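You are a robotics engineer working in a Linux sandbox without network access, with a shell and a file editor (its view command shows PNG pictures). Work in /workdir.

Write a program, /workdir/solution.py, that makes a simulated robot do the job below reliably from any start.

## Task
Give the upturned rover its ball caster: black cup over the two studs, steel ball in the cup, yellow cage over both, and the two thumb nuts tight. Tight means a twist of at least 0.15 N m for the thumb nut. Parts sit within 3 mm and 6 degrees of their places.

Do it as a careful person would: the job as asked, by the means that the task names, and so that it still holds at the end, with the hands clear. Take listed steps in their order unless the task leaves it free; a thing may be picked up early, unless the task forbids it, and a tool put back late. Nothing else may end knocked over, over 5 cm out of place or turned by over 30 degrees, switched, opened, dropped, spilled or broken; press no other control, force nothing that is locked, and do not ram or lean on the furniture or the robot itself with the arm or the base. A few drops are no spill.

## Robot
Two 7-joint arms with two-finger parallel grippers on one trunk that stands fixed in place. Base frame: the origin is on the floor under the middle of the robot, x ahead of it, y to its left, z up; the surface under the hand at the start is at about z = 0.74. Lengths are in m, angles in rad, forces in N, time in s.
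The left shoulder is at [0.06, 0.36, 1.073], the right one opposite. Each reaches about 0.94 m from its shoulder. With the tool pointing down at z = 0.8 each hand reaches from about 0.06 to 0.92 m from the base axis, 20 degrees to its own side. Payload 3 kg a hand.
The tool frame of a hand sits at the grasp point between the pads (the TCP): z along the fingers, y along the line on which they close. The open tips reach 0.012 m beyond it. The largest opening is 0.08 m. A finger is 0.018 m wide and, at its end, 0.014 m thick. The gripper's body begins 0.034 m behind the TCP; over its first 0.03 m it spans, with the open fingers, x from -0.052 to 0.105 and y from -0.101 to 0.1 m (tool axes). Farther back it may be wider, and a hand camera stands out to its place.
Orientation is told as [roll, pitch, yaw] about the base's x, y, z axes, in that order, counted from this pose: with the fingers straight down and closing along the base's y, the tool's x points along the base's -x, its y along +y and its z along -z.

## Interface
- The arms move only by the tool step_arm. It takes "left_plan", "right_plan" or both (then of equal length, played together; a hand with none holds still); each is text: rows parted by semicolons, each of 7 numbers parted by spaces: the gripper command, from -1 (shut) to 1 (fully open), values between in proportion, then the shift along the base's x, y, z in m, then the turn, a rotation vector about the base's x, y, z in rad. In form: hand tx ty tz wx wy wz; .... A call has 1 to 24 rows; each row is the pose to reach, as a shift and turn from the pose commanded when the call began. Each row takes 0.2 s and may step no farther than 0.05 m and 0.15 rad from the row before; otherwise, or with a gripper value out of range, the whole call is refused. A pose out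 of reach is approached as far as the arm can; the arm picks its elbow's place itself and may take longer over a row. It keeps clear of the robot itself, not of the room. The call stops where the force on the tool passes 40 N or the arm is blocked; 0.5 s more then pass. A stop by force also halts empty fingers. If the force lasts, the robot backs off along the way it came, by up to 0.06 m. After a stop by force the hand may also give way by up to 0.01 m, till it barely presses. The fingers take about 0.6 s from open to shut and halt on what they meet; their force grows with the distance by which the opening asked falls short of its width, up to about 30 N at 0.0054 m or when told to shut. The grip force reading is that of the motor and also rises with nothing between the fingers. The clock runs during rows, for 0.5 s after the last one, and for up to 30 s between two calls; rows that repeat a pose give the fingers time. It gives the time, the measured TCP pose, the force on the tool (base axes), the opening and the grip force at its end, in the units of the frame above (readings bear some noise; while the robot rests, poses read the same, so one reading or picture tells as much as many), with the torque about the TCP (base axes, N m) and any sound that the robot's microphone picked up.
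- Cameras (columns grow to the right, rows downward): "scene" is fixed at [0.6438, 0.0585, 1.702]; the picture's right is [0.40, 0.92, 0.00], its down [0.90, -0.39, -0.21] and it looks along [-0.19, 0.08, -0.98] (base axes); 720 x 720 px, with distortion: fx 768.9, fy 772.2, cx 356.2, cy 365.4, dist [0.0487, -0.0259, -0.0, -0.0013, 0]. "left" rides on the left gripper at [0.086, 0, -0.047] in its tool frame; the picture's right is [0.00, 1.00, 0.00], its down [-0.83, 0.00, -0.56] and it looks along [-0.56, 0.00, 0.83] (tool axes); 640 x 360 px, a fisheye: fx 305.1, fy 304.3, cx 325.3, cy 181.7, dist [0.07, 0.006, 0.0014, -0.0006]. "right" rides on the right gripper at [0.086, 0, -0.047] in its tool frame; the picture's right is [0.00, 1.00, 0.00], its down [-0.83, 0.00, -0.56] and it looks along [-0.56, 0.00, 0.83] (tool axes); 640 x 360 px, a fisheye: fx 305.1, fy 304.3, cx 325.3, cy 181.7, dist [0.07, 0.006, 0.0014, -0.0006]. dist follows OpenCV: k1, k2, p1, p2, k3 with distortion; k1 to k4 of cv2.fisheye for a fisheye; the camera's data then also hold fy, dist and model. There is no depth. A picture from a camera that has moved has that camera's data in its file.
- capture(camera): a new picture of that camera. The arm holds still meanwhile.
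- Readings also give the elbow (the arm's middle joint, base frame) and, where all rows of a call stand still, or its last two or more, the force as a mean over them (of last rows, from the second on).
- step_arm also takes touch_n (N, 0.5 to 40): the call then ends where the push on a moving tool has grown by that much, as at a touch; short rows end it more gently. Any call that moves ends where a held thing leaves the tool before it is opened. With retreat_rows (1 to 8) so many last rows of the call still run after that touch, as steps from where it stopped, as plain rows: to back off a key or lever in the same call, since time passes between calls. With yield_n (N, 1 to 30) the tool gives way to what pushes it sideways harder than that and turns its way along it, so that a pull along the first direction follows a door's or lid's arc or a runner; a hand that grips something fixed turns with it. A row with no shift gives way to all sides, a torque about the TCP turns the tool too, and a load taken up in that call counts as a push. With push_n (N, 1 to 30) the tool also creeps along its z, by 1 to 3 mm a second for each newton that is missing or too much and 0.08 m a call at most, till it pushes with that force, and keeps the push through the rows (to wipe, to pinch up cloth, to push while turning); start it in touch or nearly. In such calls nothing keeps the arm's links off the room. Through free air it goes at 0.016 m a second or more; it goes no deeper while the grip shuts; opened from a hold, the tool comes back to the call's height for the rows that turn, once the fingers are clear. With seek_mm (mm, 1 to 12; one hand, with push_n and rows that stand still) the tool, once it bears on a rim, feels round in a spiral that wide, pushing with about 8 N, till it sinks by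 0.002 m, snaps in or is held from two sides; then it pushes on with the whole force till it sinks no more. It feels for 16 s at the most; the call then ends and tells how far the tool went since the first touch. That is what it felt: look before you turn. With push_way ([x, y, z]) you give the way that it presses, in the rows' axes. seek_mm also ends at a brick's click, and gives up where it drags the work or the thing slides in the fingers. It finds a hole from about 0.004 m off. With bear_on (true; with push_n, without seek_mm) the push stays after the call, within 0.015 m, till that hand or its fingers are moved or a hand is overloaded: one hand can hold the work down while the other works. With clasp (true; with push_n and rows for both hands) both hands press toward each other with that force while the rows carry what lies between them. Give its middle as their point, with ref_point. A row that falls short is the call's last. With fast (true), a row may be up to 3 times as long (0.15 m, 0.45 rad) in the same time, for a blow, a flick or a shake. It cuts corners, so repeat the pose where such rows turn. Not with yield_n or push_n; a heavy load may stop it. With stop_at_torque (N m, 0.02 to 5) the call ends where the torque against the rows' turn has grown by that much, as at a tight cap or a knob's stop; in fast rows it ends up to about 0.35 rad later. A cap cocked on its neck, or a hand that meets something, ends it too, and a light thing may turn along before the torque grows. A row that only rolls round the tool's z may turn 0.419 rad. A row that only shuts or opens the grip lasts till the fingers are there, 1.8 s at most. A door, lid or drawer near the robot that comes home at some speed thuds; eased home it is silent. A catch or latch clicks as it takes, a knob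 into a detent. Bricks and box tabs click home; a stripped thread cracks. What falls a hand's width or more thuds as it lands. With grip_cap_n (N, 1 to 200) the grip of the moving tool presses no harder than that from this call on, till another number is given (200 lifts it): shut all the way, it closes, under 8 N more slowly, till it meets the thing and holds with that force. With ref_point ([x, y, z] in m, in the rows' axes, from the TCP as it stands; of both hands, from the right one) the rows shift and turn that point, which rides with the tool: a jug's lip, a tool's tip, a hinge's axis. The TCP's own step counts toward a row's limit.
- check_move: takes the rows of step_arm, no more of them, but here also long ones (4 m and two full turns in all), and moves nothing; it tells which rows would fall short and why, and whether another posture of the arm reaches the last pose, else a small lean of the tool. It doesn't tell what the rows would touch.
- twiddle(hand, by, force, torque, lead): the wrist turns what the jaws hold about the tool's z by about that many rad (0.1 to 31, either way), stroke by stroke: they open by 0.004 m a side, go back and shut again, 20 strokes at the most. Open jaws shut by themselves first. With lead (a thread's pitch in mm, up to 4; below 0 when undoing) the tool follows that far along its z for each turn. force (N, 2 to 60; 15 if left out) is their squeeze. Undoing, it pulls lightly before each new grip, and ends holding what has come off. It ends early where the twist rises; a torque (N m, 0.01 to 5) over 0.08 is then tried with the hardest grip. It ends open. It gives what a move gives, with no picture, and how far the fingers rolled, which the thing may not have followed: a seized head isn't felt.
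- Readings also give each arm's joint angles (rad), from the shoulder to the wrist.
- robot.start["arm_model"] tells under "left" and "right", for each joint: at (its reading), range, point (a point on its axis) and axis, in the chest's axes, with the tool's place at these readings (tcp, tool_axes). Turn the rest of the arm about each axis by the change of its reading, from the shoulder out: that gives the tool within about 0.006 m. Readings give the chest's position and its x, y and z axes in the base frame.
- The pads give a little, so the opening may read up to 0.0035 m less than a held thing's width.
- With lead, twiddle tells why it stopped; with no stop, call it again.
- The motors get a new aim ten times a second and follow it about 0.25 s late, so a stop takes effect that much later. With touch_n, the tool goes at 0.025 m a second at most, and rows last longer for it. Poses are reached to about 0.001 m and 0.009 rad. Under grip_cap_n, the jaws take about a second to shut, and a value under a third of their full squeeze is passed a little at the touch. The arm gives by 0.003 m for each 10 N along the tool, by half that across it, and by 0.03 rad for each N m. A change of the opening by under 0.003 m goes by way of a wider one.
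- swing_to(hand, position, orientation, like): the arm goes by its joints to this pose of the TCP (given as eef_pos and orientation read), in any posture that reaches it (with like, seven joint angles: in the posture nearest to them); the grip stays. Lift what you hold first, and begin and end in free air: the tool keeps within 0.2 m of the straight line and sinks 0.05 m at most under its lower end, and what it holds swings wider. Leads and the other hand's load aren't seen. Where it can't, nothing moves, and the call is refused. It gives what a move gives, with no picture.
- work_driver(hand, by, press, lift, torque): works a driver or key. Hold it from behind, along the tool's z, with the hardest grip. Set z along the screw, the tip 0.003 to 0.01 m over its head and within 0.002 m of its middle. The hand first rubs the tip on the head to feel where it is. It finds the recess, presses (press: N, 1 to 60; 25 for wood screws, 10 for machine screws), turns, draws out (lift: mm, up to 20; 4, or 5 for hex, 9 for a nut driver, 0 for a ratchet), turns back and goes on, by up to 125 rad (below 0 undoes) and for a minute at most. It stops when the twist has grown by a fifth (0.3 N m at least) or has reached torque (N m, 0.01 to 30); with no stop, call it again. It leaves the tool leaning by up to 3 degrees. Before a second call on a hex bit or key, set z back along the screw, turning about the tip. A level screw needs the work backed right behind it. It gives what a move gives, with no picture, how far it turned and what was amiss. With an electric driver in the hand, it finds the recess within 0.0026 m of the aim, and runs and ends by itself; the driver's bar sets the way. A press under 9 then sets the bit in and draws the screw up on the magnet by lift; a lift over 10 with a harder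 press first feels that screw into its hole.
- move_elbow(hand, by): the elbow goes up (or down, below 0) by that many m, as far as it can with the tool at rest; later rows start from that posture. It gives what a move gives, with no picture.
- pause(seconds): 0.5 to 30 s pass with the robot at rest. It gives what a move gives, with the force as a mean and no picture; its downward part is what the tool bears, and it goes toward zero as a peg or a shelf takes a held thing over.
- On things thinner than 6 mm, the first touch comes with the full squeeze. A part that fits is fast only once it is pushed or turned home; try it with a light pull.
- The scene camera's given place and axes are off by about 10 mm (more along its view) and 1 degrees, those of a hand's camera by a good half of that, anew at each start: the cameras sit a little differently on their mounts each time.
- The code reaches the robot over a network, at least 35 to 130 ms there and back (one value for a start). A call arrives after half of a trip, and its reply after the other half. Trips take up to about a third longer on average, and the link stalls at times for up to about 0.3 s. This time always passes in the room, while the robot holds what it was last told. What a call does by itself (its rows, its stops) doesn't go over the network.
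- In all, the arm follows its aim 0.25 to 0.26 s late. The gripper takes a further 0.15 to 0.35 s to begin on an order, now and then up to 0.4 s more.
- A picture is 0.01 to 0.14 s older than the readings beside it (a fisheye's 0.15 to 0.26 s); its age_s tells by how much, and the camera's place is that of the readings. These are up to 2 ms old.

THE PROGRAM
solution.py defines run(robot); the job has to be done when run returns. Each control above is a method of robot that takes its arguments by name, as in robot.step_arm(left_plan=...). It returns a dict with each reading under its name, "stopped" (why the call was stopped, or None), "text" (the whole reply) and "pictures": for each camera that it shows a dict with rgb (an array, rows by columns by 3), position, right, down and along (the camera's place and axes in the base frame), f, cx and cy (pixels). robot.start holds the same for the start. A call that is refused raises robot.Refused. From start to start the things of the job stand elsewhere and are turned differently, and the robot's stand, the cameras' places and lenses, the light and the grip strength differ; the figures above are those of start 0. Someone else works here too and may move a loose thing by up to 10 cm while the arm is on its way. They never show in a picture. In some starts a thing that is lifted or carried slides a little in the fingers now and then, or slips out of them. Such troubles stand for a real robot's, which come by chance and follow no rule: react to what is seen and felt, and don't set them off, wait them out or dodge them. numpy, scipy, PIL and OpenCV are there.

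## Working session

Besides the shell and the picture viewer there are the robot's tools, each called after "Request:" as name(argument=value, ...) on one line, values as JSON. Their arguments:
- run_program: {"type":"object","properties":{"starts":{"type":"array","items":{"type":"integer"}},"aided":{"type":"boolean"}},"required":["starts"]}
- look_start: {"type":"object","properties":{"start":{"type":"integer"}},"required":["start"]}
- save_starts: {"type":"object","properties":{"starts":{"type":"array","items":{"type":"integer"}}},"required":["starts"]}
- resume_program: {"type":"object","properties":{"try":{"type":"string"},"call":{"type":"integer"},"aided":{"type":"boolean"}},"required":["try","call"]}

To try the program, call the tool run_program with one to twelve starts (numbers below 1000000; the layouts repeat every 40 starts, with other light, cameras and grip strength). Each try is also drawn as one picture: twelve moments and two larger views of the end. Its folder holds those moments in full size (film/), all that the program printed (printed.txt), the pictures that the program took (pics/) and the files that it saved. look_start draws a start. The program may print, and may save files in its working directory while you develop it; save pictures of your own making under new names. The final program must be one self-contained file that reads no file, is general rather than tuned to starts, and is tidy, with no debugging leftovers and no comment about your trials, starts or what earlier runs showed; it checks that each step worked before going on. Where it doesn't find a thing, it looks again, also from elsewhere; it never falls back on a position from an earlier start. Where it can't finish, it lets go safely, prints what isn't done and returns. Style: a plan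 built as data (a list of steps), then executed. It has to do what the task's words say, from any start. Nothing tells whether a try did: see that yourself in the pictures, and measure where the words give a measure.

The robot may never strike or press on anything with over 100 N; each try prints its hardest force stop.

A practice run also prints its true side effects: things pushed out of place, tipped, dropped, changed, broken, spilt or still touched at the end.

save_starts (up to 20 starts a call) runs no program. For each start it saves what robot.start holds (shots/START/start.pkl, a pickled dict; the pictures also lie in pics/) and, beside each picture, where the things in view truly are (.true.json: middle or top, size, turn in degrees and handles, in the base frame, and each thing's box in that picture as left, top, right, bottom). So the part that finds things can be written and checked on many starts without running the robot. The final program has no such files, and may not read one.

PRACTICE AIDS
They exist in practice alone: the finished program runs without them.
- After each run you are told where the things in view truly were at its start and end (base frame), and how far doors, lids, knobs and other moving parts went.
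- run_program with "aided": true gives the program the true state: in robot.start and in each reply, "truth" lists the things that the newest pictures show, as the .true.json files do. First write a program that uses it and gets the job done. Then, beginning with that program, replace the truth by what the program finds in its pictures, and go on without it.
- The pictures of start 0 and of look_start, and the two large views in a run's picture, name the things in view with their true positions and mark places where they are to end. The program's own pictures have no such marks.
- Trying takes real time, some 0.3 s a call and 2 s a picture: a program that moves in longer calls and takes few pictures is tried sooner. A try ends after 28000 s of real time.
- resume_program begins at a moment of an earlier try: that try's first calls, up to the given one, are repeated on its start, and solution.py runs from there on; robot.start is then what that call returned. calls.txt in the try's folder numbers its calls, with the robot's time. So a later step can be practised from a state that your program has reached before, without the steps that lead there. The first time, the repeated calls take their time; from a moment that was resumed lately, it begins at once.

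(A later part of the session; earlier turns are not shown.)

View /tmp/o.png

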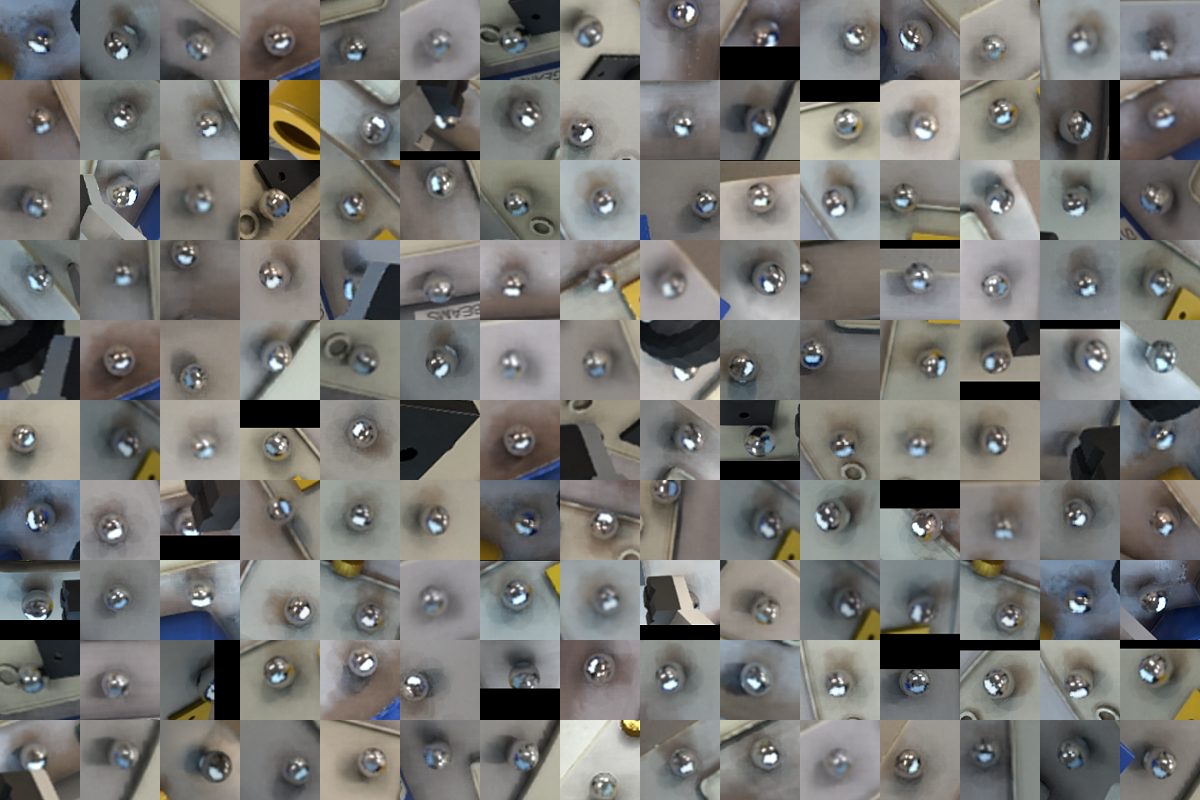

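```bash
cd /workdir/dev; wc -l src/*.py; cat src/c_find.py
```

```text
  224 src/a_head.py
  333 src/b_vision.py
  343 src/c_find.py
  204 src/d_hand.py
  183 src/e_choose.py
  782 src/f_job.py
 2069 total
# ---------------------------------------------------------------- finding things

Sighting = namedtuple("Sighting", "score pose")
Pattern = namedtuple("Pattern", "height step radius period least_score")
PATTERNS = {
    "rover": Pattern(DECK_HEIGHT, 0.004, 0.19, 2 * np.pi, 0.5),
    "cup": Pattern(0.008, 0.0025, 0.09, np.pi, 0.55),
    "cage": Pattern(0.008, 0.0025, 0.09, np.pi, 0.55),
    "nut": Pattern(0.010, 0.0015, 0.03, None, 0.65),
    "ball": Pattern(0.015, 0.0015, 0.03, None, 0.08),
}
TINT = {"cup": "dark", "cage": "yellow"}
LEAST_BALL_SCORE, LEAST_STRAY_BALL_SCORE = 0.85, 1.0
LEAST_SUPPORT = {"rover": 0.4, "cup": 0.5, "cage": 0.5, "nut": 0.35, "ball": 0.35}
LEAST_SILHOUETTE = 0.5

# How a stray plate may lie: how high its middle is over the table or deck, and its slope.
PROPPED = [(height, slope) for height in (0.004, 0.014, 0.025)
           for slope in (0.0, 0.2, -0.2, 0.45, -0.45) if 0.05 * abs(slope) < height + 0.007]


def blurred(image, grid, width):
    return cv2.GaussianBlur(image, (0, 0), width / grid.step)


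def shades(view, grid, z):
    """The view from above as logarithms, 0 for the colour of the bare table."""
    colours, shown = view.from_above(grid, z)
    pixels = np.log(view.rgb[::4, ::4].reshape(-1, 3) + 12.0)
    plain = pixels[np.ptp(pixels, axis=1) < 0.3]
    brightness = plain.mean(axis=1)
    table = np.median(plain[brightness >= np.median(brightness)], axis=0)
    return np.log(colours + 12.0) - table, shown


def tints(shade):
    """How surely each cell is blue, yellow or dark."""
    red, green, blue = np.moveaxis(shade, -1, 0)
    return {"blue": ramp(blue - np.maximum(red, green), 0.15, 0.4),
            "yellow": ramp(np.minimum(red, green) - blue, 0.3, 0.6),
            "dark": ramp(-shade.max(axis=-1), 0.35, 0.75)}


def contrast(shade, grid):
    """The change of shade over 2 mm at each cell."""
    smooth = blurred(shade, grid, 0.0008)
    slopes = np.gradient(smooth, grid.step, axis=(0, 1))
    return 0.002 * np.sqrt((slopes[0] ** 2 + slopes[1] ** 2).mean(axis=-1))


def sharpness(view, grid):
    """How much fine detail the picture has at each cell of the table."""
    shade = np.log(view.rgb + 12.0)
    detail = abs(cv2.GaussianBlur(shade, (0, 0), 0.9) - cv2.GaussianBlur(shade, (0, 0), 2.2))
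    detail = cv2.dilate(detail.mean(axis=2), np.ones((3, 3)))
    pixels = view.project(grid.points(TABLE_Z + BOARD_HEIGHT)).astype(np.float32)
    return cv2.remap(detail, pixels[..., 0], pixels[..., 1], cv2.INTER_LINEAR)


def template(kind, x, y, on_deck):
    """Weights by tint that add up to about 1 on the thing and to 0 on an even ground."""
    def mean_of(region):
        return region / region.sum()

    def band(solid, inner, outer):
        distance = sideways_distance(solid, x, y)
        return (inner < distance) & (distance < outer)

    if kind == "rover":
        motors, wheels = (np.any([band(solid, -1, -0.002) for solid in solids], axis=0)
                          for solids in (MOTORS, WHEELS))
        deck = band(DECK, -1, -0.002) & ~motors & (y > PLATE_HALF_WIDTH + 0.005)
        around = band(DECK, 0.004, 0.02)
        return {"blue": mean_of(deck) - 0.4 * mean_of(motors) - 0.6 * mean_of(around),
                "dark": 0.25 * (mean_of(wheels) - mean_of(motors))}
    solid = SOLIDS[kind][0]
    if kind == "nut":
        around = mean_of(band(solid, 0.005, 0.013))
        yellow = mean_of(band(solid, -0.008, -0.001)) - 1.5 * around
        return {"yellow": yellow} if on_deck else {"yellow": yellow, "blue": -around}
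    inside = band(solid, -1, -0.002) & (np.hypot(x, y) > BOSS[kind].radius)
    ends = abs(x) > PLATE_HALF_LENGTH
    around = band(solid, 0.003, 0.013)
    weights = mean_of(inside) - 0.6 * mean_of(around & ~ends) - 0.4 * mean_of(around & ends)
    return {TINT[kind]: weights}


def template_scores(kind, shade, shown, grid, on_deck):
    """For each cell, the best match of the thing's template and the yaw that gives it."""
    pattern = PATTERNS[kind]
    layers = {name: np.where(shown, layer, 0.3).astype(np.float32)
              for name, layer in tints(shade).items()}
    half = int(pattern.radius / grid.step)
    x, y = np.mgrid[-half:half + 1, -half:half + 1] * grid.step
    yaws = np.arange(0.0, pattern.period, np.pi / 40) if pattern.period else np.zeros(1)
    scores = []
    for yaw in yaws:
        weights = template(kind, x * np.cos(yaw) + y * np.sin(yaw),
                           y * np.cos(yaw) - x * np.sin(yaw), on_deck)
        scores.append(sum(cv2.filter2D(layers[name], -1, kernel.astype(np.float32))
                          for name, kernel in weights.items()))
    return np.max(scores, axis=0), yaws[np.argmax(scores, axis=0)]


def ball_scores(shade, shown, grid, strayed):
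    """The ball is a small, cool glint among reflections, on a calm and light ground.

    A ball that has strayed may have rolled against something, so one calm side will do.
    """
    half = int(PATTERNS["ball"].radius / grid.step)
    x, y = np.mgrid[-half:half + 1, -half:half + 1] * grid.step
    radius = np.hypot(x, y)

    def mean(image, inner, outer, side=True):
        ring = ((inner <= radius) & (radius < outer) & side).astype(np.float32)
        return cv2.filter2D(image.astype(np.float32), -1, ring / ring.sum())

    red, green, blue = np.moveaxis(shade, -1, 0)
    busy = ramp(contrast(shade, grid), 0.05, 0.15)
    painted = ramp(np.maximum(abs(red - green), red - blue), 0.2, 0.4)
    cool = blurred(blue + 0.7 * (blue - red), grid, 0.0015)
    ground = cv2.medianBlur(np.uint8(100 + 50 * cool.clip(-2, 3)), 2 * half + 1) / 50.0 - 2
    glint = cv2.dilate(cool, grid.disc(0.009)) - ground
    sides = [x * way[0] + y * way[1] > 0 for way in heading(YAWS[::3])] if strayed else [True]
    unrest = np.min([mean(np.maximum(busy, painted), 0.017, 0.022, side) for side in sides], axis=0)
    score = (ramp(glint, 0.15, 0.65) * mean(busy, 0.0, 0.011) - 1.5 * unrest
             - 1.5 * mean(painted, 0.0, 0.011) - ramp(-ground, 0.55, 1.0))
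    return np.where(mean(shown, 0.0, 0.02) > 0.98, score, 0.0), np.zeros_like(score)


def sightings(kind, view, low, high, strayed=False, on_deck=False):
    """Where a thing of this kind seems to stand between two corners of the table, best first."""
    pattern = PATTERNS[kind]
    floor = TABLE_Z + (DECK_HEIGHT if on_deck else 0.0)
    grid = Grid(low - pattern.radius, high + pattern.radius, pattern.step)
    shade, shown = shades(view, grid, floor + pattern.height)
    if kind == "ball":
        scores, yaws = ball_scores(shade, shown, grid, strayed)
    else:
        scores, yaws = template_scores(kind, shade, shown, grid, on_deck)
    scores[(grid.x < low[0]) | (grid.x > high[0]) | (grid.y < low[1]) | (grid.y > high[1])] = 0.0
    z = floor + (DECK_HEIGHT if kind == "rover" else 0.0 if on_deck else BOARD_HEIGHT / 2)
    least_score = pattern.least_score * (0.7 if strayed else 1.0)
    found = []
    while scores.max() > least_score and len(found) < (12 if strayed else 6):
        cell = np.unravel_index(scores.argmax(), scores.shape)
        span = np.hypot(grid.x - grid.x[cell], grid.y - grid.y[cell])
        weights = np.maximum(scores - 0.9 * scores[cell], 0.0) * (span < 0.01)
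        centre = [np.average(grid.x, weights=weights), np.average(grid.y, weights=weights), z]
        found.append(Sighting(float(scores[cell]), Pose.turned(centre, yaws[cell])))
        scores[span < 0.75 * pattern.radius] = 0.0
    if kind == "ball":
        fits = [fit_ball(Thing(kind, seen.pose), [view]) for seen in found]
        found = [Sighting(seen.score + result.support, result.pose)
                 for seen, result in zip(found, fits)]
        found = [seen for seen in found
                 if seen.score > (LEAST_STRAY_BALL_SCORE if strayed else LEAST_BALL_SCORE)]
    return sorted(found, key=lambda seen: -seen.score)


def new_sightings(kind, view, low, high, known, strayed):
    """The sightings that the known things do not explain; a stray part may be on the deck."""
    rovers = [thing for thing in known if thing.kind == "rover"]
    found = [seen for seen in sightings(kind, view, low, high, strayed)
             if in_sight(seen.pose.origin[None] + 0.012 * UP, view.pose.origin, rovers)[0]]
    if strayed and kind != "ball":
        for thing in known:
            if kind == "nut" and thing.kind == "cage":
                view = view.without(thing.pose, SOLIDS["cage"])
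        found += [seen for seen in sightings(kind, view, low, high, strayed, on_deck=True)
                  if rovers[0].distance(seen.pose.origin) < 0.01]
    return [seen for seen in sorted(found, key=lambda seen: -seen.score)
            if all(flat_distance(seen.pose.origin, thing.position) > 0.018
                   for thing in known if thing.kind == kind)]


def fit_propped(plate, view, others):
    """Fit a plate that may rest on something or lean against it."""
    def best(guesses):
        fits = [fit(Thing(plate.kind, guess), [view], TUMBLED, others) for guess in guesses]
        return max(fits, key=lambda result: result.support
                   * (result.pose.origin[2] > plate.position[2] - 0.008))

    ray = plate.position + PATTERNS[plate.kind].height * UP - view.pose.origin
    sloped = best(Pose.turned(plate.position + ray * height / ray[2], plate.pose.yaw, slope)
                  for height, slope in PROPPED)
    return best(sloped.pose.nudged([0.0, 0.0, 0.0, roll, 0.0, 0.0])
                for roll in np.linspace(-0.45, 0.45, 7))


def fit_on_rim(nut, view, others):
    """Fit a nut that stands on its rim; the face toward the camera counts as its top."""
    centre = nut.position + NUT_RADIUS * UP
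    toward = bearing(view.pose.origin - centre)
    guesses = [Pose.turned(centre, toward + turn, np.pi / 2) @ Pose(-NUT_HEIGHT / 2 * UP)
               for turn in np.linspace(-1.4, 1.4, 8)]
    return max((fit(Thing("nut", guess), [view], ON_RIM, others) for guess in guesses),
               key=lambda result: result.support)


def fit_on_edge(plate, view, others):
    """Fit a plate that lies on one of its long edges, starting from its best silhouette."""
    centre = plate.position + PLATE_HALF_WIDTH * UP
    grid = Grid.around(centre, 0.13, 0.002)
    shade, shown = shades(view, grid, centre[2])
    layer = np.float32(tints(shade)[TINT[plate.kind]] * shown)
    guesses = []
    for turn in np.add.outer([0.0, np.pi], np.linspace(-0.3, 0.3, 7)).ravel():
        pose = Pose.turned(centre, plate.pose.yaw + turn).nudged([0, 0, 0, np.pi / 2, 0, 0])
        covered = shown & ~view.without(pose, SOLIDS[plate.kind]).from_above(grid, centre[2])[1]
        around = (cv2.dilate(np.uint8(covered), grid.disc(0.008)) > 0) & ~covered
        weights = covered / max(1, covered.sum()) - around / max(1, around.sum())
        scores = cv2.filter2D(layer, -1, np.float32(weights))
        cell = np.unravel_index(scores.argmax(), scores.shape)
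        guesses.append(Sighting(scores[cell], Pose(grid.points(centre[2])[cell], pose.axes)))
    score, pose = max(guesses, key=lambda guess: guess.score)
    in_picture = view.shows(view.project(pose.to_world(solid_points(PLATE, 0.02))))
    if score < LEAST_SILHOUETTE or in_picture.mean() < 0.8:
        return Fit(pose, 0.0)
    fits = [fit(Thing(plate.kind, pose.nudged([0.0, rise, 0.0, roll, 0.0, 0.0])), [view], TUMBLED,
                others) for rise in (0.0, 0.008) for roll in (-0.3, 0.0, 0.3)]
    return max(fits, key=lambda result: result.support
               * (result.pose.origin[2] > centre[2] - 0.008))


TILTED_FITS = {"cup": (fit_propped, fit_on_edge), "cage": (fit_propped, fit_on_edge),
               "nut": (fit_on_rim,)}


def nut_slide(nut, view):
    """How far a nut has slid down in the fingers, as its dark bore shows."""
    slides = np.arange(-0.002, 0.012, 0.0005)
    tops = nut.pose.to_world(NUT_HEIGHT * UP) - slides[:, None] * UP
    bore, face = (view.colours(view.project(tops[:, None] + radius * heading(YAWS))).sum(axis=-1)
                  for radius in (0.6 * NUT_BORE, 2 * NUT_BORE))
    return slides[np.argmax(np.percentile(face + 30, 30, axis=1) / (bore + 30).mean(axis=1))]


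def fit_in_hand(part, view):
    """Fit a held part, which may have slid down or turned in the fingers."""
    if part.kind == "nut":
        slid = Thing("nut", part.pose.shifted(-nut_slide(part, view) * UP))
        return max(Fit(slid.pose, LEAST_SUPPORT["nut"]), close_fit(slid, [view], NUT_IN_HAND),
                   key=lambda result: result.support)
    fits = []
    for slide, turn in [(slide, turn) for slide in (0.0, 0.006) for turn in (0.0, -0.1, 0.1)]:
        guess = Thing(part.kind, rolled(part.pose, turn).shifted(-slide * UP))
        fits.append(close_fit(guess, [view], PLATE_IN_HAND))
        if fits[-1].support > 0.75:
            break
    return max(fits, key=lambda result: result.support)


def recognise(thing, view, radius, others, spread, strayed=False):
    """The pose of a thing within the radius of where it is believed to be, if it shows there."""
    period = PATTERNS[thing.kind].period
    found = new_sightings(thing.kind, view, thing.position - radius, thing.position + radius,
                          others, strayed)
    found.sort(key=lambda seen: 2 * flat_distance(seen.pose.origin, thing.position) - seen.score)
    for sighting in found[:3]:
        if thing.kind == "ball":
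            return sighting.pose
        turn = wrap(sighting.pose.yaw - thing.pose.yaw, period) if period else 0.0
        guess = Thing(thing.kind, Pose.turned(sighting.pose.origin, thing.pose.yaw + turn))
        result = fit(guess, [view], spread, others)
        for fit_tilted in TILTED_FITS[thing.kind] if strayed else ():
            tilted = fit_tilted(guess, view, others)
            if tilted.support > max(result.support, LEAST_SUPPORT[thing.kind]) + 0.1:
                result = tilted
        if result.support >= LEAST_SUPPORT[thing.kind]:
            return result.pose
    return None


def tinted_share(plate, view):
    """How much of a level plate shows in the plate's own colour."""
    grid = Grid.around(plate.position, PLATE_HALF_LENGTH, 0.002)
    z = plate.position[2] + PLATE_THICKNESS / 2
    shade, shown = shades(view, grid, z)
    shown &= plate.distance(grid.points(z)) < -0.002
    return tints(shade)[TINT[plate.kind]][shown].sum() / max(1, shown.sum())


def ball_shows_in_cup(view, foot):
    """Whether the cup's mouth holds something that is neither black nor the deck's blue."""
    grid = Grid.around(foot, 0.005, 0.0005)
    shade, shown = shades(view, grid, foot[2] + 1.7 * BALL_RADIUS)
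    return (shown & (shade.max(axis=-1) > -0.45) & (tints(shade)["blue"] < 0.5)).mean() > 0.2


def table_edge(roughness, shown, grid, spots):
    """How far each cell lies inside the table's near edge, the last long line before the spots."""
    nearest = min(spots, key=lambda spot: spot[0])
    across = grid.y[0] - nearest[1]
    slopes = np.linspace(-0.15, 0.15, 31)[:, None]
    roughness = cv2.dilate(roughness, grid.disc(grid.step))
    for x in np.arange(nearest[0] - 0.008, nearest[0] - 0.16, -grid.step):
        lines = np.stack(np.broadcast_arrays(x + slopes * across, grid.y[0]), axis=-1)
        seen = grid.read(shown, lines)
        shares = (seen & (grid.read(roughness, lines) > 0.035)).sum(axis=1) / seen.sum(1).clip(150)
        if shares.max() > 0.75:
            return grid.x - x - slopes[shares.argmax()] * (grid.y - nearest[1])
    return grid.x - nearest[0] + 0.015


class Ground:
    """What one view tells about the table between the known things.

    The table reaches at least to the things and to the spots where parts were picked up.
    The spot of a part that is about to be lifted counts as bare.
    """

    LOW_CLUTTER, BULKY_CLUTTER = 0.012, 0.043

    def __init__(self, view, centre, things, spots, lifted=None):
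        self.grid = grid = Grid.around(centre, 0.36, 0.002)
        shade, in_picture = shades(view, grid, TABLE_Z + BOARD_HEIGHT)
        shown, vacated, taken = in_picture.copy(), False, np.zeros_like(in_picture)
        for thing in things:
            rest = view.without(thing.pose, SOLIDS[thing.kind])
            hidden = in_picture & ~rest.from_above(grid, TABLE_Z + BOARD_HEIGHT)[1]
            shown &= ~hidden
            if thing is lifted:
                vacated = cv2.dilate(np.uint8(hidden), grid.disc(0.006)) > 0
            else:
                taken |= thing.distance(grid.points(TABLE_Z), with_space_below=True) < 0.01
        roughness = contrast(shade, grid)
        odd = (np.ptp(shade, axis=-1) > 0.5) | (shade.max(axis=-1) < -0.75)
        rough = np.uint8(shown & ((roughness > 0.07) | odd) | ~in_picture)
        bulky = cv2.morphologyEx(rough, cv2.MORPH_CLOSE, grid.disc(0.012))
        bulky = cv2.morphologyEx(bulky, cv2.MORPH_OPEN, grid.disc(0.02))
        self.heights = TABLE_Z + np.maximum(self.LOW_CLUTTER * rough, self.BULKY_CLUTTER * bulky)
        self.certainty = np.maximum(ramp(sharpness(view, grid), 0.0, 0.08) ** 2, odd | (bulky > 0))
        self.inland = table_edge(roughness, shown, grid, [*spots, *map(middle, things)])
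        bare = (shown & (rough == 0) | vacated) & (bulky == 0) & (self.inland > 0)
        self.room = cv2.distanceTransform(np.uint8(bare & ~taken), cv2.DIST_L2, 5) * grid.step

    def under(self, points):
        """How likely points are to be inside something rather than in a soft shadow or in air."""
        inside = points[..., 2] < self.grid.read(self.heights, points)
        return inside * np.maximum(0.1, self.grid.read(self.certainty, points))
```

```bash
cd /workdir/dev; cat src/a_head.py src/b_vision.py
```

```text
"""Fit the ball caster to the upturned rover.

The cameras survey the table, models of the parts are fitted to the edges in close views,
and every approach is guarded by touch.  The job is a list of steps (see make_plan); each
step checks its own result and is tried again when it fails.
"""
import copy
from collections import namedtuple

import cv2
import numpy as np
from scipy.spatial.transform import Rotation

# ---------------------------------------------------------------- measures (m, rad, N)

TABLE_Z = 0.74
BOARD_HEIGHT = 0.005

# The rover's frame lies on its deck midway between the studs; x runs through both studs
# and y toward the motors.
DECK_HEIGHT, DECK_THICKNESS = 0.050, 0.007
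DECK_HALF_WIDTH, DECK_FRONT, DECK_BACK = 0.071, -0.0297, 0.1322
STUD_X, STUD_RADIUS, STUD_HEIGHT = 0.052, 0.0029, 0.024
MOTOR_X, MOTOR_Y, MOTOR_HALF_X, MOTOR_HALF_Y, MOTOR_HEIGHT = 0.046, 0.1043, 0.0209, 0.0202, 0.0215
WHEEL_X, WHEEL_HALF_WIDTH, WHEEL_RADIUS, WHEEL_TOP = 0.088, 0.010, 0.038, 0.045

# Cup, cage and nut have their frames in the middle of their undersides, the ball at its foot.
PLATE_HALF_LENGTH, PLATE_HALF_WIDTH, PLATE_THICKNESS = 0.0657, 0.0207, 0.0061
HOLE_RADIUS = 0.0036
Boss = namedtuple("Boss", "radius bore top")
BOSS = {"cup": Boss(0.0149, 0.0094, 0.024), "cage": Boss(0.0192, 0.0112, 0.036)}
NUT_RADIUS, NUT_BORE, NUT_HEIGHT = 0.0125, 0.0034, 0.013
BALL_RADIUS = 0.0125

PLATES = {"cup", "cage"}

SHOULDER = {"left": np.array([0.06, 0.36, 1.073]), "right": np.array([0.06, -0.36, 1.073])}
FULL_OPENING, FINGERTIP = 0.08, 0.012
UP = np.array([0.0, 0.0, 1.0])
YAWS = np.arange(24) * np.pi / 12


class Setback(Exception):
    """An action did not have the effect that it should have had."""


class Blocked(Setback):
    """A hand met something on its way to this pose."""

    def __init__(self, message, pose):
        super().__init__(message)
        self.pose = pose


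class WrongWayUp(Setback):
    """A nut slides down its stud without taking the thread."""


# ---------------------------------------------------------------- geometry

def rotation(vector):
    return Rotation.from_rotvec(vector).as_matrix()


def rotation_vector(matrix):
    return Rotation.from_matrix(matrix).as_rotvec()


def heading(angle):
    return np.stack([np.cos(angle), np.sin(angle), np.zeros_like(angle)], axis=-1)


def bearing(vector):
    return float(np.arctan2(vector[1], vector[0]))


def wrap(angle, period=2 * np.pi):
    return (angle + period / 2) % period - period / 2


def ramp(values, low, high):
    return np.clip((values - low) / (high - low), 0.0, 1.0)


def at_height(point, z):
    return np.array([point[0], point[1], z])


def flat_distance(a, b):
    return float(np.hypot(a[0] - b[0], a[1] - b[1]))


class Pose:
    """A frame: its origin and, as columns, its axes."""

    def __init__(self, origin, axes=None):
        self.origin = np.array(origin, float)
        self.axes = np.eye(3) if axes is None else axes

    @staticmethod
    def turned(origin, yaw, lean=0.0):
        """A frame turned about the vertical and then leant about its own y."""
        return Pose(origin, rotation(yaw * UP) @ rotation([0.0, lean, 0.0]))

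    def __matmul__(self, other):
        return Pose(self.to_world(other.origin), self.axes @ other.axes)

    def inverse(self):
        return Pose(-self.axes.T @ self.origin, self.axes.T)

    def to_world(self, points):
        return np.asarray(points) @ self.axes.T + self.origin

    def to_local(self, points):
        return (np.asarray(points) - self.origin) @ self.axes

    def nudged(self, change):
        """The frame shifted by change[:3] and turned by change[3:], in its own axes."""
        return self @ Pose(change[:3], rotation(change[3:]))

    def shifted(self, shift):
        return Pose(self.origin + shift, self.axes)

    @property
    def yaw(self):
        return bearing(self.axes[:, 0])

    @property
    def slant(self):
        return float(np.arccos(np.clip(self.axes[2, 2], -1.0, 1.0)))


def rolled(pose, angle):
    return pose @ Pose.turned(np.zeros(3), angle)


# ---------------------------------------------------------------- shapes

Solid = namedtuple("Solid", "x y half_x half_y bottom top is_round")


def box(x, y, half_x, half_y, bottom, top):
    return Solid(x, y, half_x, half_y, bottom, top, False)


def cylinder(x, y, radius, bottom, top):
    return Solid(x, y, radius, radius, bottom, top, True)


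def sideways_distance(solid, x, y):
    """How far points lie outside the solid as seen from above (below 0: inside)."""
    if solid.is_round:
        return np.hypot(x - solid.x, y - solid.y) - solid.half_x
    return np.maximum(abs(x - solid.x) - solid.half_x, abs(y - solid.y) - solid.half_y)


def solid_points(solid, spacing):
    """A lattice of points that fills a box or covers a cylinder's side."""
    spans = [(solid.x - solid.half_x, solid.x + solid.half_x),
             (solid.y - solid.half_y, solid.y + solid.half_y), (solid.bottom, solid.top)]
    ticks = [np.linspace(low, high, int((high - low) / spacing) + 2) for low, high in spans]
    if solid.is_round:
        rim = solid.half_x * heading(np.arange(16) * np.pi / 8) + (solid.x, solid.y, 0.0)
        return np.concatenate([rim + z * UP for z in ticks[2]])
    return np.stack(np.meshgrid(*ticks), axis=-1).reshape(-1, 3)


DECK = box(0.0, (DECK_FRONT + DECK_BACK) / 2, DECK_HALF_WIDTH, (DECK_BACK - DECK_FRONT) / 2,
           -DECK_THICKNESS, 0.0)
STUDS = [cylinder(side * STUD_X, 0.0, STUD_RADIUS, 0.0, STUD_HEIGHT) for side in (-1, 1)]
MOTORS = [box(side * MOTOR_X, MOTOR_Y, MOTOR_HALF_X, MOTOR_HALF_Y, 0.0, MOTOR_HEIGHT)
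          for side in (-1, 1)]
WHEELS = [box(side * WHEEL_X, MOTOR_Y, WHEEL_HALF_WIDTH, WHEEL_RADIUS,
              WHEEL_TOP - 2 * WHEEL_RADIUS, WHEEL_TOP) for side in (-1, 1)]
PLATE = box(0.0, 0.0, PLATE_HALF_LENGTH, PLATE_HALF_WIDTH, 0.0, PLATE_THICKNESS)
SOLIDS = {
    "rover": [DECK, *STUDS, *MOTORS, *WHEELS],
    "cup": [PLATE, cylinder(0.0, 0.0, BOSS["cup"].radius, PLATE_THICKNESS, BOSS["cup"].top)],
    "cage": [PLATE, cylinder(0.0, 0.0, BOSS["cage"].radius, PLATE_THICKNESS, BOSS["cage"].top)],
    "nut": [cylinder(0.0, 0.0, NUT_RADIUS, 0.0, NUT_HEIGHT)],
    "ball": [cylinder(0.0, 0.0, BALL_RADIUS, 0.0, 2 * BALL_RADIUS)],
}

# A hand's frame is at its grasp point; with the fingers down, z is up, the fingers close
# along y and the camera is on the side of -x.  The palm is a cross of body and camera mount.
PALM = [box(0.0, 0.0, 0.03, 0.101, 0.034, 0.064), box(-0.0265, 0.0, 0.0785, 0.027, 0.034, 0.064)]


def finger_solids(opening):
    return [box(0.0, side * (opening + thickness) / 2, 0.009, thickness / 2, bottom, top)
            for side in (-1, 1)
            for thickness, bottom, top in ((0.016, -FINGERTIP, 0.006), (0.024, 0.006, 0.034))]


class Thing:
    """The rover or a part, where it is believed to be."""

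    def __init__(self, kind, pose):
        self.kind = kind
        self.pose = pose

    @property
    def position(self):
        return self.pose.origin

    @property
    def on_its_side(self):
        return self.pose.slant > 1.0

    def distance(self, points, with_space_below=False):
        """How far points lie outside the thing, or outside it and all that it covers."""
        x, y, z = np.moveaxis(self.pose.to_local(points), -1, 0)
        distances = []
        for solid in SOLIDS[self.kind]:
            above = z - solid.top
            upright = above if with_space_below else np.maximum(above, solid.bottom - z)
            distances.append(np.maximum(sideways_distance(solid, x, y), upright))
        return np.min(distances, axis=0)


def middle(thing):
    return thing.pose.to_world([0.0, DECK.y if thing.kind == "rover" else 0.0, 0.0])


# ---------------------------------------------------------------- pictures

class Mount:
    """How a camera really sits, as a nudge from where it is said to sit."""

    def __init__(self):
        self.error = np.zeros(6)
        self.calibrated = False


class Grid:
    """Square cells over the table; rows run along x and columns along y."""

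    def __init__(self, low, high, step):
        self.low, self.step = np.array(low[:2]), step
        ticks = [np.arange(low[axis], high[axis] + step / 2, step) for axis in (0, 1)]
        self.x, self.y = np.meshgrid(*ticks, indexing="ij")

    @staticmethod
    def around(centre, radius, step):
        return Grid(centre - radius, centre + radius, step)

    def points(self, z):
        return np.stack([self.x, self.y, np.full_like(self.x, z)], axis=-1)

    def read(self, values, points):
        cells = np.rint((points[..., :2] - self.low) / self.step).astype(int)
        cells = np.clip(cells, 0, np.array(self.x.shape) - 1)
        return values[cells[..., 0], cells[..., 1]]

    def disc(self, radius):
        size = 2 * int(round(radius / self.step)) + 1
        return cv2.getStructuringElement(cv2.MORPH_ELLIPSE, (size, size))


class View:
    """A picture and the camera that took it."""

    def __init__(self, picture, mount):
        self.rgb = np.asarray(picture["rgb"], np.float32)
        self.lens = picture
        self.mount = mount
        self.stated_pose = Pose(picture["position"], np.column_stack(
            [picture["right"], picture["down"], picture["along"]]))
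        self.usable = np.zeros(self.rgb.shape[:2], np.uint8)
        self.usable[3:-3, 3:-3] = 1

    @property
    def pose(self):
        return self.stated_pose.nudged(self.mount.error)

    def project(self, points, pose=None):
        x, y, z = np.moveaxis((pose or self.pose).to_local(points), -1, 0)
        off_axis = np.hypot(x, y) + 1e-12
        angle = np.arctan2(off_axis, z)
        k = self.lens["dist"]
        if self.lens["model"] == "fisheye":
            angle = np.minimum(angle, 1.5)
            radius = angle * np.polyval([k[3], k[2], k[1], k[0], 1.0], angle ** 2)
        else:
            slope = np.tan(np.minimum(angle, 0.9))
            radius = slope * np.polyval([k[4], k[1], k[0], 1.0], slope ** 2)
        return np.stack([self.lens["cx"] + self.lens["f"] * radius * x / off_axis,
                         self.lens["cy"] + self.lens["fy"] * radius * y / off_axis], axis=-1)

    def colours(self, pixels):
        pixels = pixels.astype(np.float32)
        return cv2.remap(self.rgb, pixels[..., 0], pixels[..., 1], cv2.INTER_CUBIC,
                         borderMode=cv2.BORDER_REPLICATE).clip(0, 255)

    def shows(self, pixels):
        cells = np.clip(np.rint(pixels).astype(int), 0, np.array(self.usable.shape[::-1]) - 1)
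        return self.usable[cells[..., 1], cells[..., 0]] > 0

    def without(self, pose, solids):
        """The same view, less the part of the picture that these solids cover."""
        view = copy.copy(self)
        view.usable = self.usable.copy()
        for solid in solids:
            pixels = self.project(pose.to_world(solid_points(solid, 0.02)))
            hull = cv2.convexHull(np.rint(pixels).astype(np.int32))
            cv2.fillConvexPoly(view.usable, hull, 0)
            cv2.polylines(view.usable, [hull], True, 0, 5 if self.mount.calibrated else 40)
        return view

    def from_above(self, grid, z):
        """The picture laid onto a level grid, and which cells it shows."""
        pixels = self.project(grid.points(z))
        return self.colours(pixels), self.shows(pixels)


# ---------------------------------------------------------------- outlines

# An outline runs anticlockwise as the camera sees it.  Its cue weighs red, green and blue so
# that the inside exceeds the outside; with no cue any contrast will do.
Outline = namedtuple("Outline", "points tangents cues")
BLUE, YELLOW = np.array([-1.0, -0.3, 0.3]), np.array([0.6, 0.4, -1.0])
DARK, ANY = np.array([-0.15, -0.25, -0.6]), np.zeros(3)
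EDGE_SPACING = 0.002


def outline(points, tangents, cue):
    return Outline(points, np.broadcast_to(tangents, points.shape),
                   np.broadcast_to(cue, points.shape))


def line(start, end, cue, trim):
    start, end = np.array(start), np.array(end)
    length = np.linalg.norm(end - start)
    tangent = (end - start) / length
    along = np.linspace(trim, length - trim, max(2, int((length - 2 * trim) / EDGE_SPACING)))
    return outline(start + along[:, None] * tangent, tangent, cue)


def arc(centre, radius, cue, start=0.0, end=2 * np.pi):
    count = max(2, int((end - start) * max(radius / EDGE_SPACING * 1.3, 3.0)))
    angles = start + (np.arange(count) + 0.5) / count * (end - start)
    return outline(centre + radius * heading(angles), heading(angles + np.pi / 2), cue)


def box_outlines(solid, eye, cue, trim, with_creases=False):
    """The box's silhouette and, if asked for, the top edges of the sides that face the eye."""
    signs = np.array([(1, -1), (1, 1), (-1, 1), (-1, -1)])
    corners = signs * (solid.half_x, solid.half_y) + (solid.x, solid.y)
    over, under = eye[2] - solid.top, solid.bottom - eye[2]
    outlines = []
    for side, (start, end) in enumerate(zip(corners, np.roll(corners, -1, axis=0))):
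        beyond = (eye[:2] - start) @ heading(side * np.pi / 2)[:2]
        first, last = (start, end) if beyond > 0 else (end, start)
        if (beyond > 0) != (under > 0):
            outlines.append(line([*first, solid.bottom], [*last, solid.bottom], cue, trim))
        if (beyond > 0) != (over > 0):
            outlines.append(line([*last, solid.top], [*first, solid.top], cue, trim))
        if with_creases and beyond > 0.6 * over > 0:
            outlines.append(line([*start, solid.top], [*end, solid.top], ANY, trim))
    return outlines


def cylinder_outlines(solid, eye, cue, trim):
    """The far rim, the two flanks and the near foot."""
    foot, top = (np.array([solid.x, solid.y, z]) for z in (solid.bottom, solid.top))
    radius, toward, span = solid.half_x, bearing(eye - foot), flat_distance(eye, foot)
    if span <= radius:
        return [arc(top, radius, cue)]
    half = np.arccos(radius / span)
    right, left = radius * heading(toward + half), radius * heading(toward - half)
    return [arc(top, radius, cue, toward + half, toward - half + 2 * np.pi),
            line(foot + right, top + right, cue, trim), line(top + left, foot + left, cue, trim),
            arc(foot, radius, cue, toward - half, toward + half)]


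def outlines_of(kind, eye):
    """The edges of a thing as seen from the eye, all in the thing's own frame."""
    if kind == "rover":
        parts = box_outlines(DECK, eye, BLUE, 0.004)
        for stud in STUDS:
            parts += cylinder_outlines(stud, eye, ANY, 0.002)[1:3]
        for motor in MOTORS:
            parts += box_outlines(motor, eye, ANY, 0.008)
    elif kind == "nut":
        parts = cylinder_outlines(SOLIDS[kind][0], eye, YELLOW, 0.002)
        parts.append(arc(NUT_HEIGHT * UP, NUT_BORE, -YELLOW + 2 * DARK))
    else:
        cue = DARK if kind == "cup" else YELLOW
        parts = box_outlines(PLATE, eye, cue, 0.003, with_creases=True)
        parts += cylinder_outlines(SOLIDS[kind][1], eye, ANY, 0.002)[:3]
        parts.append(arc(BOSS[kind].top * UP, BOSS[kind].bore, ANY))
        parts += [arc(np.array([stud.x, 0.0, PLATE_THICKNESS]), HOLE_RADIUS, ANY)
                  for stud in STUDS]
    return Outline(*(np.concatenate(column) for column in zip(*parts)))


# ---------------------------------------------------------------- fitting models to edges

Edges = namedtuple("Edges", "view points pixels normals expected")
Fit = namedtuple("Fit", "pose support")
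FAINTEST_EDGE = 0.05

# How far a fit may expect to move a thing along and about its own axes.
HELD_STILL = 1e-6
LEVEL = np.array([0.02, 0.02, HELD_STILL, HELD_STILL, HELD_STILL, 0.2])
UPRIGHT = np.array([0.02, 0.02, 0.002, HELD_STILL, HELD_STILL, 0.2])
LYING = np.array([0.01, 0.01, 0.0005, 0.02, 0.02, 0.2])
FREE = np.array([0.01, 0.01, 0.005, 0.02, 0.02, 0.2])
TUMBLED = np.array([0.01, 0.01, 0.01, 0.1, 0.1, 0.2])
ON_RIM = np.array([0.002, 0.01, 0.01, 0.3, HELD_STILL, HELD_STILL])
PLATE_IN_HAND = np.array([0.002, 0.002, 0.002, 0.03, 0.02, 0.02])
NUT_IN_HAND = np.array([0.0005, 0.0002, 0.0005, HELD_STILL, 0.01, HELD_STILL])
MOUNT_SPREAD = np.array([0.006, 0.006, 0.006, 0.012, 0.012, 0.012])


def in_sight(points, eye, things):
    """Which points are hidden from the eye by none of the things."""
    steps = np.geomspace(0.002, 0.14, 36)
    rays = (eye - points) / np.linalg.norm(eye - points, axis=1, keepdims=True)
    path = points[:, None] + steps[:, None] * rays[:, None]
    seen = np.ones(len(points), bool)
    for thing in things:
        seen &= (thing.distance(path) > 0.02 * steps - 0.0004).all(axis=1)
    return seen


def find_edges(thing, view, others, reach):
    """The strongest edge within reach (pixels) across each visible point of the outlines."""
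    eye = view.pose.origin
    model = outlines_of(thing.kind, thing.pose.to_local(eye))
    points = thing.pose.to_world(model.points)
    pixels = view.project(points)
    tangents = view.project(thing.pose.to_world(model.points + 1e-4 * model.tangents)) - pixels
    stride = np.linalg.norm(tangents, axis=1, keepdims=True) + 1e-12
    tangents /= stride
    normals = np.column_stack([-tangents[:, 1], tangents[:, 0]])
    cued = model.cues.any(axis=1)
    visible = view.shows(pixels) & in_sight(points, eye, [thing, *others]) & (stride[:, 0] > 0.03)
    if reach > 3 and cued.any():
        visible &= cued

    offsets = np.arange(-reach - 1.0, reach + 1.1, 0.25)
    across = pixels[:, None] + offsets[:, None] * normals[:, None]
    profiles = np.mean([view.colours(across + side * tangents[:, None]) for side in (-1, 0, 1)], 0)
    steps = profiles[:, :-6] - profiles[:, 6:]
    offsets = offsets[3:-3]
    strength = np.where(cued[:, None], (steps * model.cues[:, None]).sum(axis=2),
                        np.sqrt((steps ** 2).mean(axis=2)))
    strength /= profiles.mean(axis=(1, 2))[:, None] + 30.0

    rows = np.arange(len(points))
    best = np.clip(strength.argmax(axis=1), 1, len(offsets) - 2)
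    before, peak, after = (strength[rows, best + k] for k in (-1, 0, 1))
    found = visible & (peak > FAINTEST_EDGE) & (peak >= before) & (peak >= after)
    offset = offsets[best] + 0.125 * (before - after) / np.minimum(before - 2 * peak + after, -1e-9)
    return Edges(view, model.points[found], (pixels + offset[:, None] * normals)[found],
                 normals[found], int(visible.sum()))


def fit(thing, views, spread, others=(), reaches=(9, 6, 3, 2, 2), apparent=None):
    """Move a thing's model onto the edges in the views, and tell how much of it the last shows.

    Given where the thing appears to be in each view, their common mount is corrected too.
    """
    mount, calibrate = views[0].mount, apparent is not None
    others = [other for other in others if flat_distance(other.position, thing.position) < 0.25]
    spread = np.concatenate([spread, MOUNT_SPREAD]) if calibrate else spread
    state = np.concatenate([np.zeros(6), mount.error]) if calibrate else np.zeros(6)

    def misfit(state):
        pose = thing.pose.nudged(state[:6])
        gaps = []
        for seen in edges:
            camera = seen.view.stated_pose.nudged(state[6:]) if calibrate else None
            pixels = seen.view.project(pose.to_world(seen.points), camera)
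            gaps.append(((pixels - seen.pixels) * seen.normals).sum(axis=1))
        return np.concatenate(gaps)

    for reach in reaches:
        guesses, apparent = apparent or [thing.pose.nudged(state[:6])] * len(views), None
        edges = [find_edges(Thing(thing.kind, guess), view, others, reach)
                 for guess, view in zip(guesses, views)]
        gaps = misfit(state)
        slopes = np.column_stack([(misfit(state + nudge) - gaps) / 1e-6
                                  for nudge in 1e-6 * np.eye(len(state))])
        change = np.zeros_like(state)
        for scale in np.geomspace(reach, max(0.6, reach / 5), 8):
            weighted = slopes.T / (1 + ((gaps + slopes @ change) / scale) ** 2)
            change = -np.linalg.solve(weighted @ slopes + np.diag(spread ** -2.0),
                                      weighted @ gaps + state / spread ** 2)
        state = state + change
        if calibrate:
            mount.error = state[6:]

    agreeing = abs(misfit(state)[sum(len(seen.points) for seen in edges[:-1]):]) < 1.0
    return Fit(thing.pose.nudged(state[:6]), float(agreeing.sum() / max(edges[-1].expected, 24)))


def close_fit(thing, views, spread, others=()):
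    """Fit a thing that is seen from so near that its creases may be taken for its outline.

    Where the views cannot be reconciled, the last one decides.
    """
    first = fit(thing, views, spread, others, reaches=(12, 8, 5, 3, 2, 2))
    nearby = [Thing(thing.kind, first.pose @ Pose(0.001 * heading(angle)))
              for angle in np.arange(4) * np.pi / 2]
    fits = [first] + [fit(guess, views, spread, others, reaches=(3, 2, 2)) for guess in nearby]
    if len(views) > 1 and max(result.support for result in fits) < 0.6:
        fits.append(close_fit(thing, views[-1:], spread, others))
    return max(fits, key=lambda result: result.support)


def ball_likeness(view, centres):
    """A ball has a faint rim; it mirrors calm ground below its horizon and lamps above it."""
    toward = view.pose.origin - centres.mean(axis=0)
    pixel = np.linalg.norm(toward) / view.lens["f"]
    toward /= np.linalg.norm(toward)
    across = np.cross(toward, [1.0, 1.0, 0.0])
    across /= np.linalg.norm(across)
    axes = np.array([across, np.cross(toward, across), toward])

    def shade(offsets):
        return np.log(view.colours(view.project(centres[:, None] + offsets)) + 12.0)

    rim = heading(np.arange(40) * np.pi / 20) @ axes
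    inside, outside, beyond = (shade((BALL_RADIUS + k * pixel) * rim) for k in (-1, 1, 3))
    edge = abs(outside - inside).mean(axis=2) - abs(beyond - outside).mean(axis=2)

    disc = np.mgrid[-8:9, -8:9].reshape(2, -1).T / 8.0
    disc = disc[np.linalg.norm(disc, axis=1) < 0.97]
    facing = np.sqrt(1 - (disc ** 2).sum(axis=1))
    normals = np.column_stack([disc, facing]) @ axes
    rise = 2 * facing * normals[:, 2] - toward[2]
    ground, room = rise < -0.1, rise > 0.05
    mirrored = shade(BALL_RADIUS * normals)
    mirrored -= np.median(mirrored[:, ground], axis=1, keepdims=True)
    odd, bright = ramp(abs(mirrored).max(axis=2), 0.1, 0.3), ramp(mirrored.min(axis=2), 0.15, 0.5)
    return (np.clip(edge / 0.1, -1, 1).mean(axis=1) + (0.27 * odd + 0.4 * bright)[:, room].mean(1)
            - (0.18 * odd + 1.5 * bright)[:, ground].mean(axis=1))


def fit_ball(ball, views):
    """Find the ball near its believed place in each view, and cross the lines of sight."""
    centre = ball.position + BALL_RADIUS * UP
    centres = Grid.around(centre, 0.01, 0.0006).points(centre[2]).reshape(-1, 3)
    rises = np.linspace(-0.008, 0.008, 33)
    tracks, supports = [], []
    for view in views:
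        likeness = ball_likeness(view, centres)
        ray = centres[likeness.argmax()] - view.pose.origin
        tracks.append(view.pose.origin + ray + np.outer(rises / ray[2], ray) - BALL_RADIUS * UP)
        supports.append(likeness.max())
    costs = np.var(tracks, axis=0).sum(axis=1) / 0.0006 ** 2 + (rises / 0.005) ** 2
    foot = tracks[-1][np.where(tracks[-1][:, 2] > TABLE_Z - 0.0003, costs, np.inf).argmin()]
    return Fit(Pose(foot, ball.pose.axes), float(min(supports)))
```

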